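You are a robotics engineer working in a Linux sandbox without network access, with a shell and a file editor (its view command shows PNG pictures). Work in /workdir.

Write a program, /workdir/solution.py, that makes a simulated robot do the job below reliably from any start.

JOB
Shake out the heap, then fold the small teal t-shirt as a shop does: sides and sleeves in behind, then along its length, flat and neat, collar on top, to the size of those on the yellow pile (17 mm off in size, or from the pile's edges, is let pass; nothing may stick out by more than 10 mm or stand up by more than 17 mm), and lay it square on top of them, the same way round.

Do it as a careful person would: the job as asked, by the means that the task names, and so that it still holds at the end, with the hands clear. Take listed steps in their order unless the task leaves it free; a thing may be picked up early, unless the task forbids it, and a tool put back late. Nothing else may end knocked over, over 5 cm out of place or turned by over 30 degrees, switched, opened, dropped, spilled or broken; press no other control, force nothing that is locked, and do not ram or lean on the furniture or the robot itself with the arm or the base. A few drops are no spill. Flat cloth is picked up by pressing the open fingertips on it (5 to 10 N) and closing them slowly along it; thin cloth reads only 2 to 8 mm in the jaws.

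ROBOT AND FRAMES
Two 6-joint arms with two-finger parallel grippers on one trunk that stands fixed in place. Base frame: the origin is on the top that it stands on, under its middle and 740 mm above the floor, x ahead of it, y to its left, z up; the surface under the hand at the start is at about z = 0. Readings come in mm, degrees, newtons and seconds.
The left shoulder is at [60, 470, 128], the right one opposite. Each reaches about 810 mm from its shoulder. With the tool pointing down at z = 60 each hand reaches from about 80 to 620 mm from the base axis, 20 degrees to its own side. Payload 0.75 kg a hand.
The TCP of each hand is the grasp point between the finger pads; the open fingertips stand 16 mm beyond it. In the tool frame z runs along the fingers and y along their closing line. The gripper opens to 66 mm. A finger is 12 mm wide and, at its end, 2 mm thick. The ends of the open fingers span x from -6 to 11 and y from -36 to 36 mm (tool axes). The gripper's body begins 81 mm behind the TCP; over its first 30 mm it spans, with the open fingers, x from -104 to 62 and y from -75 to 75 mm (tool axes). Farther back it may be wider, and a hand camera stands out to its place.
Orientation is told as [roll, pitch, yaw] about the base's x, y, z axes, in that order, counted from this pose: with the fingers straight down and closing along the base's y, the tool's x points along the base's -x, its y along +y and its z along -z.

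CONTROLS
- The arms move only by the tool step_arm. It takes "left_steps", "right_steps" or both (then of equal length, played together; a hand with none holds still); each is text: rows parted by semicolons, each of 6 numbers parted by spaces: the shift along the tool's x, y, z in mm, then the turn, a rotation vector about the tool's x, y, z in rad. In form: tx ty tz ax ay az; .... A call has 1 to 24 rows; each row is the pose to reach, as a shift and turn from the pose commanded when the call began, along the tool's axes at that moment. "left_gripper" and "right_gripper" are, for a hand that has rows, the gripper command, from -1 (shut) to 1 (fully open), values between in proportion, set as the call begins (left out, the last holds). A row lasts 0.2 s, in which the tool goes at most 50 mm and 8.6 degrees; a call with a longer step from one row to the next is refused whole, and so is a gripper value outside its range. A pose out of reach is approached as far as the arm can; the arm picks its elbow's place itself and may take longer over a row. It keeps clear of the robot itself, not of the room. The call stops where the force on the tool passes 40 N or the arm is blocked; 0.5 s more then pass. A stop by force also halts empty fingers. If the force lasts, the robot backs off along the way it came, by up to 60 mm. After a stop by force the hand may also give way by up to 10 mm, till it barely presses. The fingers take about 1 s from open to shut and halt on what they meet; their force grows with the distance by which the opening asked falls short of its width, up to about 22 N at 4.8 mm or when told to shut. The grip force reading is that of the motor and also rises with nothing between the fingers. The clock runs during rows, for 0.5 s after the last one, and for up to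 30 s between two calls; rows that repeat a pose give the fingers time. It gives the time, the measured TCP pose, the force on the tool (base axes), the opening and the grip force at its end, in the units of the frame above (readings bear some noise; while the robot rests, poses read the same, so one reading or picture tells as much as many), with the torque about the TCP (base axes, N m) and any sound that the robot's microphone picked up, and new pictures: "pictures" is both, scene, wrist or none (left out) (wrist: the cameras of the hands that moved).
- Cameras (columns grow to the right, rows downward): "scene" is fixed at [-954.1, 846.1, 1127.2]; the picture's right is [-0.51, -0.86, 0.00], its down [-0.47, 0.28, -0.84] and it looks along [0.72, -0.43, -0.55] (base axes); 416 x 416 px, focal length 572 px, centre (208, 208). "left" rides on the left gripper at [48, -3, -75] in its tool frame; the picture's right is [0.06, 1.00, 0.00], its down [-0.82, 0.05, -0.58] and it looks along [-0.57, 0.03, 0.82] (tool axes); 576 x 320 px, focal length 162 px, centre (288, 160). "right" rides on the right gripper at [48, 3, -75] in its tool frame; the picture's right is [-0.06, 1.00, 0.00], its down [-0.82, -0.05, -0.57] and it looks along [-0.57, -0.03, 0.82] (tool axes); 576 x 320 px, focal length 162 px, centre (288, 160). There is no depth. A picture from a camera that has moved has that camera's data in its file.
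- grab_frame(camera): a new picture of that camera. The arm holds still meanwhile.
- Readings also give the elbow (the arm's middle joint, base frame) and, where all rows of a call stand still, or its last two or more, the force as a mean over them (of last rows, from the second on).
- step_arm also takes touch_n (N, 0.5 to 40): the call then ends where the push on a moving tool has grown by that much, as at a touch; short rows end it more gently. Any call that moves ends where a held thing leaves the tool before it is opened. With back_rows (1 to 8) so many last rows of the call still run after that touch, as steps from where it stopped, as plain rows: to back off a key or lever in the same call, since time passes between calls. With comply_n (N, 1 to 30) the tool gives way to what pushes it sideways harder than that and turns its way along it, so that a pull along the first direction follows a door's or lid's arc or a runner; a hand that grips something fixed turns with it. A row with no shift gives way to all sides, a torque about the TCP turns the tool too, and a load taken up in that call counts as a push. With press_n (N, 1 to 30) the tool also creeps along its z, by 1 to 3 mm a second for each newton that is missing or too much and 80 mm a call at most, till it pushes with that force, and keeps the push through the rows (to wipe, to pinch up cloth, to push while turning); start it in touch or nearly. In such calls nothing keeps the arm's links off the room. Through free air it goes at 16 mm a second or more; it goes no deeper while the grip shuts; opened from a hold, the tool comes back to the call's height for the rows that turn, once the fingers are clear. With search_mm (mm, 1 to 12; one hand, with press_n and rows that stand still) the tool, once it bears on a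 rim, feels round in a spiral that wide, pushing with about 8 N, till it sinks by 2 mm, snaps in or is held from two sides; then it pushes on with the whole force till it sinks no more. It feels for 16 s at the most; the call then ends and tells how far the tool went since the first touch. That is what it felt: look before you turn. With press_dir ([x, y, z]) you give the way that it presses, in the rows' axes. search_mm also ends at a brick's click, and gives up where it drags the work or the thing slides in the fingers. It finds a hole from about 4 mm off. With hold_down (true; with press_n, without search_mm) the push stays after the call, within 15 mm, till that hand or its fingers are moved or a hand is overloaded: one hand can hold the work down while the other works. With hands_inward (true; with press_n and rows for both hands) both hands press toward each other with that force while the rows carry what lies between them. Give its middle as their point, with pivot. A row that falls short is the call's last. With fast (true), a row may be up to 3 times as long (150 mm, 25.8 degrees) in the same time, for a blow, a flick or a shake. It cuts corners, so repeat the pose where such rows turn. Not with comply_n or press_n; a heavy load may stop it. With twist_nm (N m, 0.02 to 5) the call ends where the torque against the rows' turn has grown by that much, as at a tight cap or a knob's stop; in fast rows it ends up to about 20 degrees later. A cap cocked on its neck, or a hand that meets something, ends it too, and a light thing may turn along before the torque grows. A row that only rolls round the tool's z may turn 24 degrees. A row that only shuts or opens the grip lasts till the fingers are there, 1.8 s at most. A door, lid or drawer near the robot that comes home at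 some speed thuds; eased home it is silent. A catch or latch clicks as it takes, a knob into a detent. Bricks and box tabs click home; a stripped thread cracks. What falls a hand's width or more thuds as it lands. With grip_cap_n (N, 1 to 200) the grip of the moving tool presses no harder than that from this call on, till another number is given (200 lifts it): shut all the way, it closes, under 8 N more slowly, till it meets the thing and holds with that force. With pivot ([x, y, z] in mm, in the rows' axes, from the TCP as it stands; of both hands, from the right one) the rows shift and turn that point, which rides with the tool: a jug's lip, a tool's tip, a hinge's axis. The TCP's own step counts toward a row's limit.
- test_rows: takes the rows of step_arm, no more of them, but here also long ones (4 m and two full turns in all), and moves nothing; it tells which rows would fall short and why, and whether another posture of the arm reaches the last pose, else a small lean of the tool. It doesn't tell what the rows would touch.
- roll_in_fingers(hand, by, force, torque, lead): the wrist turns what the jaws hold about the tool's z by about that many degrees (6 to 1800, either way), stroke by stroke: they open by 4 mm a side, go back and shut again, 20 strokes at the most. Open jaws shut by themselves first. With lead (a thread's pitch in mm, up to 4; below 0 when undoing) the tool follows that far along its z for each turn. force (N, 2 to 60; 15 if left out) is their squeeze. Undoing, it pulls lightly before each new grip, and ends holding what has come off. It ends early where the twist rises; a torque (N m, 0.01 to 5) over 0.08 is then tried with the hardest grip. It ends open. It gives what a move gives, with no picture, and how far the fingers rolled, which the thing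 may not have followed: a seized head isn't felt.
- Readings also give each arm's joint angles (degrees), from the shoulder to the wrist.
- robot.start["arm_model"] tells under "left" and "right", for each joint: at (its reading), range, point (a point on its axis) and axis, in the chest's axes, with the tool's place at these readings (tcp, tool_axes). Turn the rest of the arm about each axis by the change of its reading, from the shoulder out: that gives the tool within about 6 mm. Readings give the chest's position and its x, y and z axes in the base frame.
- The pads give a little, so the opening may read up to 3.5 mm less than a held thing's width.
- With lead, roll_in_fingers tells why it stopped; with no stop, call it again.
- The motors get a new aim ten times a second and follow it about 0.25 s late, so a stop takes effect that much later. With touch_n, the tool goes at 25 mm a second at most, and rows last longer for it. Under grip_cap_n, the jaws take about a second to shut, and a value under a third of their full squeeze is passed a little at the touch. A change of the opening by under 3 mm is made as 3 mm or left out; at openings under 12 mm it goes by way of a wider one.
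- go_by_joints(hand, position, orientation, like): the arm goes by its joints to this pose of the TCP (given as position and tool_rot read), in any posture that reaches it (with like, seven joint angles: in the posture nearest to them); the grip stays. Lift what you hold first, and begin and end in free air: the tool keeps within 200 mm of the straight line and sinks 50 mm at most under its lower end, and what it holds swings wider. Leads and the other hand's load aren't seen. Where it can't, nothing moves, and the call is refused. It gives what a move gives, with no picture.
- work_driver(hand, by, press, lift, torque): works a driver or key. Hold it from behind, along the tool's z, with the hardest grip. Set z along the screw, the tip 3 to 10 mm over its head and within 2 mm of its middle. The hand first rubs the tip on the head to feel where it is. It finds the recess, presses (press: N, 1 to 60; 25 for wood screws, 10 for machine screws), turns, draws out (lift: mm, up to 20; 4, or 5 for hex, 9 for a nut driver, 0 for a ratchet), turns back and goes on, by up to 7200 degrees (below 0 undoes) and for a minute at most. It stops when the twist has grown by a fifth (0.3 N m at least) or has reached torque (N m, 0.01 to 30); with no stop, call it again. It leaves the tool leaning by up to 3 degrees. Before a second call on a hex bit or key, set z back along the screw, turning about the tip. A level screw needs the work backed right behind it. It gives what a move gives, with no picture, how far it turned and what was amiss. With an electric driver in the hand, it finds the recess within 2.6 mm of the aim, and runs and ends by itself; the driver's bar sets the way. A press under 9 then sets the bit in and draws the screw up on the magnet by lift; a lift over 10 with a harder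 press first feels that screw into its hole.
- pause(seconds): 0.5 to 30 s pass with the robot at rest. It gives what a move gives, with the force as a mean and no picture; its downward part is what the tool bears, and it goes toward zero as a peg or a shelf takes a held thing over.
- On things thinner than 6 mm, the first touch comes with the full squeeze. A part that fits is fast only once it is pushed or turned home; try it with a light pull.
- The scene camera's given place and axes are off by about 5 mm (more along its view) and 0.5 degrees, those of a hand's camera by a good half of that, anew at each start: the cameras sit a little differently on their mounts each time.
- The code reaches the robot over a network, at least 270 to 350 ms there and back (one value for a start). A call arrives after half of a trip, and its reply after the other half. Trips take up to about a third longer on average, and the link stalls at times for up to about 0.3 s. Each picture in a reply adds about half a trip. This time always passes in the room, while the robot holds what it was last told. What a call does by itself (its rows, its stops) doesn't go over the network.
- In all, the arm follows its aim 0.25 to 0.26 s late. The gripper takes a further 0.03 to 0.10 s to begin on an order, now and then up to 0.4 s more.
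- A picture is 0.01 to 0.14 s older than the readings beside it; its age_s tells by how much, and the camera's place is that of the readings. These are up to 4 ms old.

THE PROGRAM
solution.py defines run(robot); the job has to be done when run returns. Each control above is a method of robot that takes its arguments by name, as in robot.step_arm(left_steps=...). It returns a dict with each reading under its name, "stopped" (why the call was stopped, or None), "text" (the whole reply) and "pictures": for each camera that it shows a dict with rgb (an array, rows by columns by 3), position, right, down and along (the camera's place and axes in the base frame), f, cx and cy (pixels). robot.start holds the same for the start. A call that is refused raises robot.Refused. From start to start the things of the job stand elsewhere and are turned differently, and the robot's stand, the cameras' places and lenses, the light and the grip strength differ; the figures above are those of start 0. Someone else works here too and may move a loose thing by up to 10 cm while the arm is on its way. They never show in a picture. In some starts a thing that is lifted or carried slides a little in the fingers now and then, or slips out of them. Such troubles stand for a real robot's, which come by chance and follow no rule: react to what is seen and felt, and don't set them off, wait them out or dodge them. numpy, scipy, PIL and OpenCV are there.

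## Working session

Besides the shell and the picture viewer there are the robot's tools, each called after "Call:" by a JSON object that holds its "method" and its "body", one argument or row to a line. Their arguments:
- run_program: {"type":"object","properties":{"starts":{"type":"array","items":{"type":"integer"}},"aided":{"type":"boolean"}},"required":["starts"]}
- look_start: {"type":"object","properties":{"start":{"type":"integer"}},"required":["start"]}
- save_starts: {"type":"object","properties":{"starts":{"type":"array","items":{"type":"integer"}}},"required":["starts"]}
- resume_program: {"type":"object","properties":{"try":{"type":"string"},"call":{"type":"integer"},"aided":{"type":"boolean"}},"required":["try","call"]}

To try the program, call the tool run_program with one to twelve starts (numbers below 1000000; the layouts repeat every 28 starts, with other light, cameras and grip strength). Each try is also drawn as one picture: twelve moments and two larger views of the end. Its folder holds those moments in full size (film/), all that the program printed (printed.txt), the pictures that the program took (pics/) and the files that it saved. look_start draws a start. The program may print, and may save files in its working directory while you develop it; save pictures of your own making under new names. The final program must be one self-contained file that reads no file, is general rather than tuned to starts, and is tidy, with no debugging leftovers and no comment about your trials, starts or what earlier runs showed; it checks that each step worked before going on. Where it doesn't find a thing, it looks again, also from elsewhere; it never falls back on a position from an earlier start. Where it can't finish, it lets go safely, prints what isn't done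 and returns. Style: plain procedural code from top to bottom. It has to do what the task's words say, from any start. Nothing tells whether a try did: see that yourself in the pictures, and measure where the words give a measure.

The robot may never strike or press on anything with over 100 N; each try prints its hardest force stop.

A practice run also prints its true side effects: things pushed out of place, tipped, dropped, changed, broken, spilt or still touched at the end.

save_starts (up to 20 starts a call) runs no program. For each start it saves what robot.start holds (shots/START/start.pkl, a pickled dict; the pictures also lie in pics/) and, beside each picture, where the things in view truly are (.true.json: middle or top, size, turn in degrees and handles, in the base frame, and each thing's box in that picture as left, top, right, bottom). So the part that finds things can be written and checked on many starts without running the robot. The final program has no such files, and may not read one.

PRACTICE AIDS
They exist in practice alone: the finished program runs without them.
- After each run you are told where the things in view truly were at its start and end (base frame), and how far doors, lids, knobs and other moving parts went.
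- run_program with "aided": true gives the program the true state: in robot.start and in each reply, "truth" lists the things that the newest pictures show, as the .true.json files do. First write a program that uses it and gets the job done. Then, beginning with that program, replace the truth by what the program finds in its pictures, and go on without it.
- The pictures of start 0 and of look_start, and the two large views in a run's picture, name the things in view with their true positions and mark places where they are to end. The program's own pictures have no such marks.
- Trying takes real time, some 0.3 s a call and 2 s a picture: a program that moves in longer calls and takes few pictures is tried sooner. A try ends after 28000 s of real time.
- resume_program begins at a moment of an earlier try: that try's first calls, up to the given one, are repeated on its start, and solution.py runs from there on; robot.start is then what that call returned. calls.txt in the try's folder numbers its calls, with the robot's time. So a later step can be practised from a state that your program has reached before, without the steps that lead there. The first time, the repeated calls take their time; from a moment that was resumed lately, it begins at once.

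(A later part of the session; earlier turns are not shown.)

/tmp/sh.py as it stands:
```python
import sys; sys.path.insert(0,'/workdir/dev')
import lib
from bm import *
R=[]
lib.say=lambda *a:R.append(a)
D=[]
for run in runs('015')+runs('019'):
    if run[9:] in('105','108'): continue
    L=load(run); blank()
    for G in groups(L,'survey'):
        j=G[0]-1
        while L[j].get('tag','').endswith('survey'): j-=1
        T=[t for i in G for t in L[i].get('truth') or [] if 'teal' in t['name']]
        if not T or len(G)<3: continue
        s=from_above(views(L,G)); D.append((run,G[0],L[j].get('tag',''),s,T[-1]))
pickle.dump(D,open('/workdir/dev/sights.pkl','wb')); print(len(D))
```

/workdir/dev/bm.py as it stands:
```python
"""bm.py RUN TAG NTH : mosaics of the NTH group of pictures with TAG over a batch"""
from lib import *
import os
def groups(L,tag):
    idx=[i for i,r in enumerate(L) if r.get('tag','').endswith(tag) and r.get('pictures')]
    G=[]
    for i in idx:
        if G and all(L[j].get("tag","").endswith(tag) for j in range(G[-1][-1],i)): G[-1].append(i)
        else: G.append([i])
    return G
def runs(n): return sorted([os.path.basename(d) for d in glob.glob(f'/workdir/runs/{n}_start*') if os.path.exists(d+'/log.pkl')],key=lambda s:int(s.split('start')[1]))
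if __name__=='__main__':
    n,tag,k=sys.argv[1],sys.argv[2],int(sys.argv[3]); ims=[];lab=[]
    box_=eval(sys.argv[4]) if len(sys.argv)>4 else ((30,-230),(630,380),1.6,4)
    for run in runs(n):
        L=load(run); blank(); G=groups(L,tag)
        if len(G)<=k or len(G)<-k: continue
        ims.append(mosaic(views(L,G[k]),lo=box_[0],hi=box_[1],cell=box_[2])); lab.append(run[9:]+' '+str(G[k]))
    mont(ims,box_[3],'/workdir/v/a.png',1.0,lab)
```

View /workdir/v/a.png

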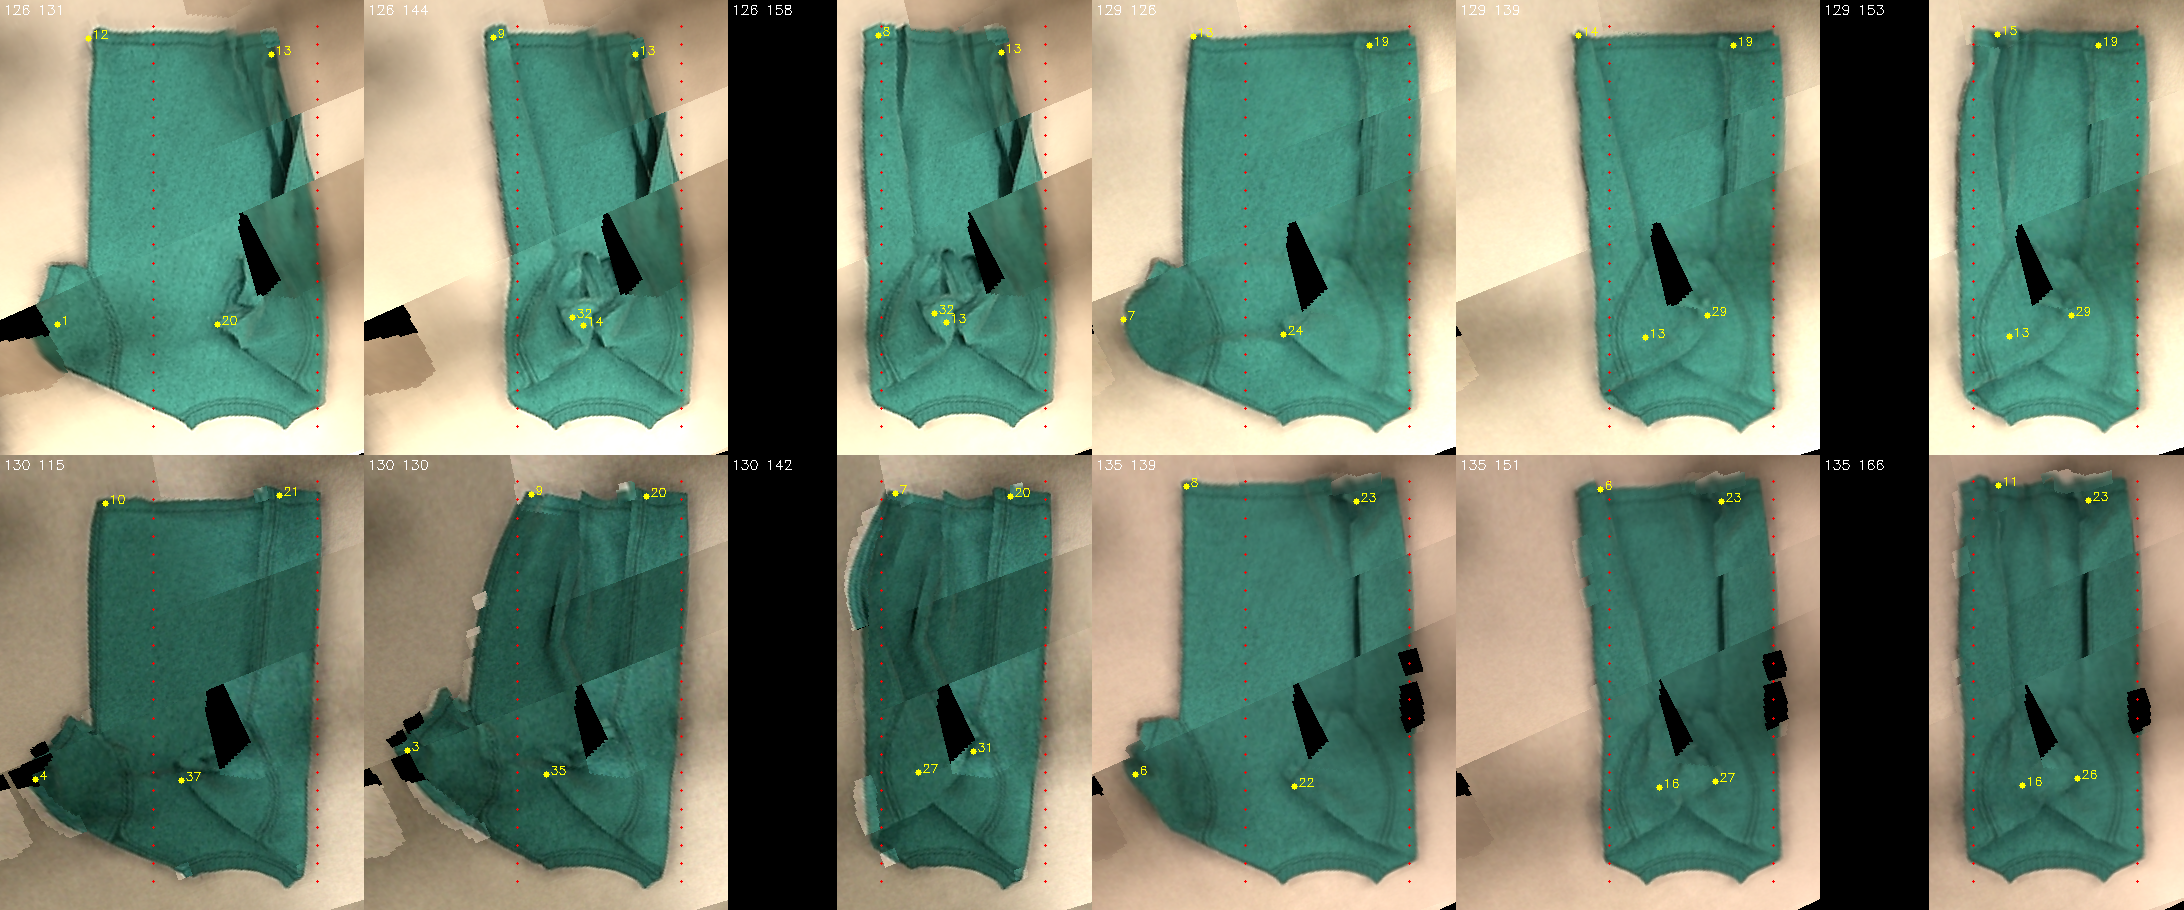

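```bash
cd /workdir; grep -v "^ *T" runs/025_start130/trace.txt | sed -n '/READY/,/fold_length/p' | cut -c1-200 | sed -n '14,60p'; cat dev/lay.py; cat dev/sh.py | head -30
```

```text
[116] fold_right>survey t=308.4 real=2662 l:[446, 218, 302, 9, 0, -33] F[-7, 4, -5] o66.1 g0 r:[450, -42, 295, 35, -1, 42] F[-6, -7, -5] o65.5 g0 
crease [-78, -76, -81, -82, -83, -87, -89, -93, -94, -93]
aim 100.9
[117] fold_left>turn_over>pinch t=311.6 real=2667 l:[582, 160, 131, 18, -4, -12] F[-10, 5, -2] o38.1 g0 r:[333, -297, 274, 0, -1, 0] F[4, 3, 2] o37.4 g0 
[118] fold_left>turn_over>pinch>nip t=313.5 real=2670 l:[588, 172, 38, 13, -4, -11] F[1, -1, 1] o38.1 g0 
[119] fold_left>turn_over>pinch>nip t=315.2 real=2678 l:[588, 173, 3, 10, -4, -11] F[-14, 7, 2] o38.1 g0 
[120] fold_left>turn_over>pinch>nip t=316.6 real=2699 l:[590, 172, 3, 10, -4, -12] F[-12, 6, 8] o38.1 g1 
[121] fold_left>turn_over>pinch>nip t=318.1 real=2718 l:[591, 170, 2, 10, -3, -12] F[-15, 9, 7] o38.1 g0 
[122] fold_left>turn_over>pinch>nip t=319.6 real=2739 l:[591, 170, 2, 10, -3, -12] F[-12, 9, 8] o38.5 g2 
[123] fold_left>turn_over>pinch>nip t=321.0 real=2759 l:[592, 166, 2, 10, -3, -11] F[-12, 9, 6] o38.5 g2 
[124] fold_left>turn_over>pinch>nip t=323.1 real=2782 l:[583, 138, 2, 11, -3, -11] F[-9, 8, 8] o1.8 g33 
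[125] fold_left>turn_over t=325.6 real=2813 l:[555, 86, 13, 20, 29, -18] F[-7, 8, 2] o1.8 g33 
[126] fold_left>turn_over>settle t=326.8 real=2831 l:[557, 85, 17, 19, 29, -18] F[-8, 10, 0] o1.8 g33 
[127] fold_left>turn_over>let_go t=329.8 real=2861 l:[557, 86, 18, 19, 29, -18] F[0, -2, 0] o21.3 g0 
[128] fold_left>turn_over>let_go t=331.3 real=2871 l:[548, 60, 17, 23, 30, -18] F[6, -7, 0] o21.3 g0 
[129] fold_left>turn_over>let_go t=332.8 real=2884 l:[550, 59, 127, 31, 30, -13] F[1, -1, -3] o21.7 g0 
[130] fold_left>survey t=335.5 real=2889 l:[452, 216, 280, 7, 0, -32] F[0, -1, -3] o65.8 g0 r:[450, -39, 293, 35, -1, 41] F[-6, -7, -4] o65.5 g0 
[131] fold_left>survey t=338.4 real=2894 l:[188, 214, 289, -1, 1, -63] F[3, -5, 3] o65.8 g0 r:[191, -40, 292, 6, -1, 73] F[-3, -5, -5] o65.5 g0 
crease [124, 187, 202, 201, 177, 140, 134, 123, 111, 94]
[132] fold_left>turn_over>pinch t=341.7 real=2898 l:[363, 306, 125, -2, -5, 19] F[-2, 0, 2] o37.8 g0 r:[332, -299, 274, 0, -1, 0] F[5, 4, 3] o37.4 g0 
[133] fold_left>turn_over>pinch>nip t=343.6 real=2901 l:[375, 312, 29, -1, -5, 19] F[1, 0, 2] o37.8 g0 
[134] fold_left>turn_over>pinch>nip t=345.0 real=2907 l:[374, 317, 6, -1, -5, 19] F[1, -1, 2] o37.8 g0 
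[135] fold_left>turn_over>pinch>nip t=346.5 real=2921 l:[372, 315, 2, -1, -5, 18] F[-1, 2, 17] o37.4 g0 
[136] fold_left>turn_over>pinch>nip t=348.6 real=2948 l:[363, 303, 1, -1, -5, 19] F[6, -1, 9] o1.8 g33 
[137] fold_left>turn_over t=353.1 real=3017 l:[286, 95, 27, -29, 12, -70] F[-4, 8, 0] o1.8 g33 
[138] fold_left>turn_over>settle t=354.4 real=3035 l:[287, 93, 29, -29, 12, -70] F[-5, 10, 0] o1.8 g33 
[139] fold_left>turn_over>let_go t=355.8 real=3055 l:[287, 93, 29, -29, 12, -70] F[-4, 10, -1] o21.7 g0 
[140] fold_left>turn_over>let_go t=357.1 real=3071 l:[292, 69, 38, -29, 11, -71] F[-4, 11, -1] o21.7 g0 
[141] fold_left>turn_over>let_go t=358.6 real=3076 l:[290, 67, 148, -16, 11, -68] F[2, -3, -2] o21.7 g0 
[142] fold_left>survey t=361.4 real=3082 l:[185, 216, 296, -1, 1, -64] F[2, -4, 3] o65.8 g0 r:[190, -43, 291, 5, -1, 73] F[-2, -8, -6] o65.5 g0 
[143] fold_left>survey t=364.2 real=3087 l:[446, 219, 296, 9, 0, -33] F[-8, 4, -6] o65.8 g0 r:[447, -42, 292, 35, -1, 42] F[-1, -2, 1] o65.5 g0 
crease [103, 110, 107, 108, 110, 110, 122, 127, 116, 96]
crease [-71, -74, -81, -83, -87, -89, -96, -97, -96, -95]
strip [375.5, 87.9, -19.4] [417.9, 211.5]
[144] fold_length>pinch t=368.8 real=3093 l:[575, 84, 125, 30, -17, 50] F[-10, 6, -2] o43.8 g0 r:[535, -54, 123, 27, 18, -26] F[-8, -5, -1] o43.4 g0 
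from bm import *
import json
def layouts():
    out=[]
    for s in range(28):
        T={}
        for f in glob.glob(f'../shots/{s}/pics/*.true.json'):
            for t in json.load(open(f))['things']: T[t['name']]=t
        for d in glob.glob('../runs/0*_start*/log.pkl'):
            if ('right ironing board' not in T or 'washing basket' not in T) and int(d.split('start')[1].split('/')[0])%28==s:
                for r in pickle.load(open(d,'rb'))[:14]:
                    for t in r.get('truth') or []: T.setdefault(t['name'],t)
        b,k=T.get('right ironing board') or T['folded yellow t-shirt'],T.get('washing basket',dict(centre=[550,520],yaw=0))
        out.append([*b['centre'][:2],wrap(b['yaw']+90),*k['centre'][:2],wrap(k['yaw'],180)])
    return np.array(out)
if __name__=='__main__':
    A=layouts(); np.save('layouts.npy',A)
    for s,a in enumerate(A):
        txt=''
        for x,h in((150,-20),(150,-30),(180,-25)):
            ys=np.arange(60,330,2.)
            def outside(P,y): return (np.abs(local(placed(P,np.array([x,y,h])),a[:3]))-BOARD_SIZE/2).max(1).min()
            lo=ys[np.argmax([outside([[151,-236]],y)>8 for y in ys])]
            lo2=ys[np.argmax([outside([[63,-222]],y)>8 for y in ys])]
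            hi=ys[np.argmax([local(placed([152,238],np.array([x,y,h])),a[3:])[1]>-73-55 for y in ys])]
            txt+=' | cuff %3d top %3d  max %3d  room %4d'%(lo,lo2,hi,hi-lo)
        print('%2d'%s,a.astype(int),txt)
"""shoulder holds: where they were on the shirt, and why D states were turned down"""
from bm import *
import lib
def pb(run):
    for line in open(f"/workdir/runs/{run}/trace.txt"):
        if line.startswith("pile [") and "basket" in line:
            STATE["pile"], STATE["basket"] = (np.array(eval(part)) for part in line[5:].split(" basket "))
if __name__=='__main__':
  for run in runs(sys.argv[1]):
    L=load(run); blank(); pb(run)
    for g in groups(L,'spread>survey')[1:]:
        if len(g)<3: continue
        fits=[]; lib.say=lambda *a: fits.append(a)
        s=from_above(views(L,g)); c,hem=find_shirt(s['shirt'])
        nxt=L[g[-1]+1]['tag'] if g[-1]+1<len(L) else ''
        txt='%s %3d after %-8s rms %s'%(run[9:],g[0],[t for t in L[g[0]-1]['tag'].split('>') if t in('open_out','lay_by_hem','lay_by_shoulders','put_down')][0][-8:],[round(float(f[2]),1) for f in fits if f[0]=='shoulders']+['H'*(hem is not None)])
        if c is not None:
            d=depth_in(s['shirt'])
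            txt+=' astray '+' '.join('%d:%d/%d'%(y,*[local(grip_on(s['shirt'],c,top_edge(np.array(y*k,float)),180,0)['point'],c)[0]-top_edge(np.array(y*1.))[0] for k in(1,-1)]) for y in(175,160,145,130,110))
        if 'shoulders' in nxt:
            j=next(j for j in range(g[-1]+1,len(L)) if L[j]['args'].get('left_gripper')==-1)
            STATE['reply']=L[j]; txt+=' held '+str([local(where(h)[:2],c).round().astype(int).tolist() for h in HANDS])
        print(txt)
```

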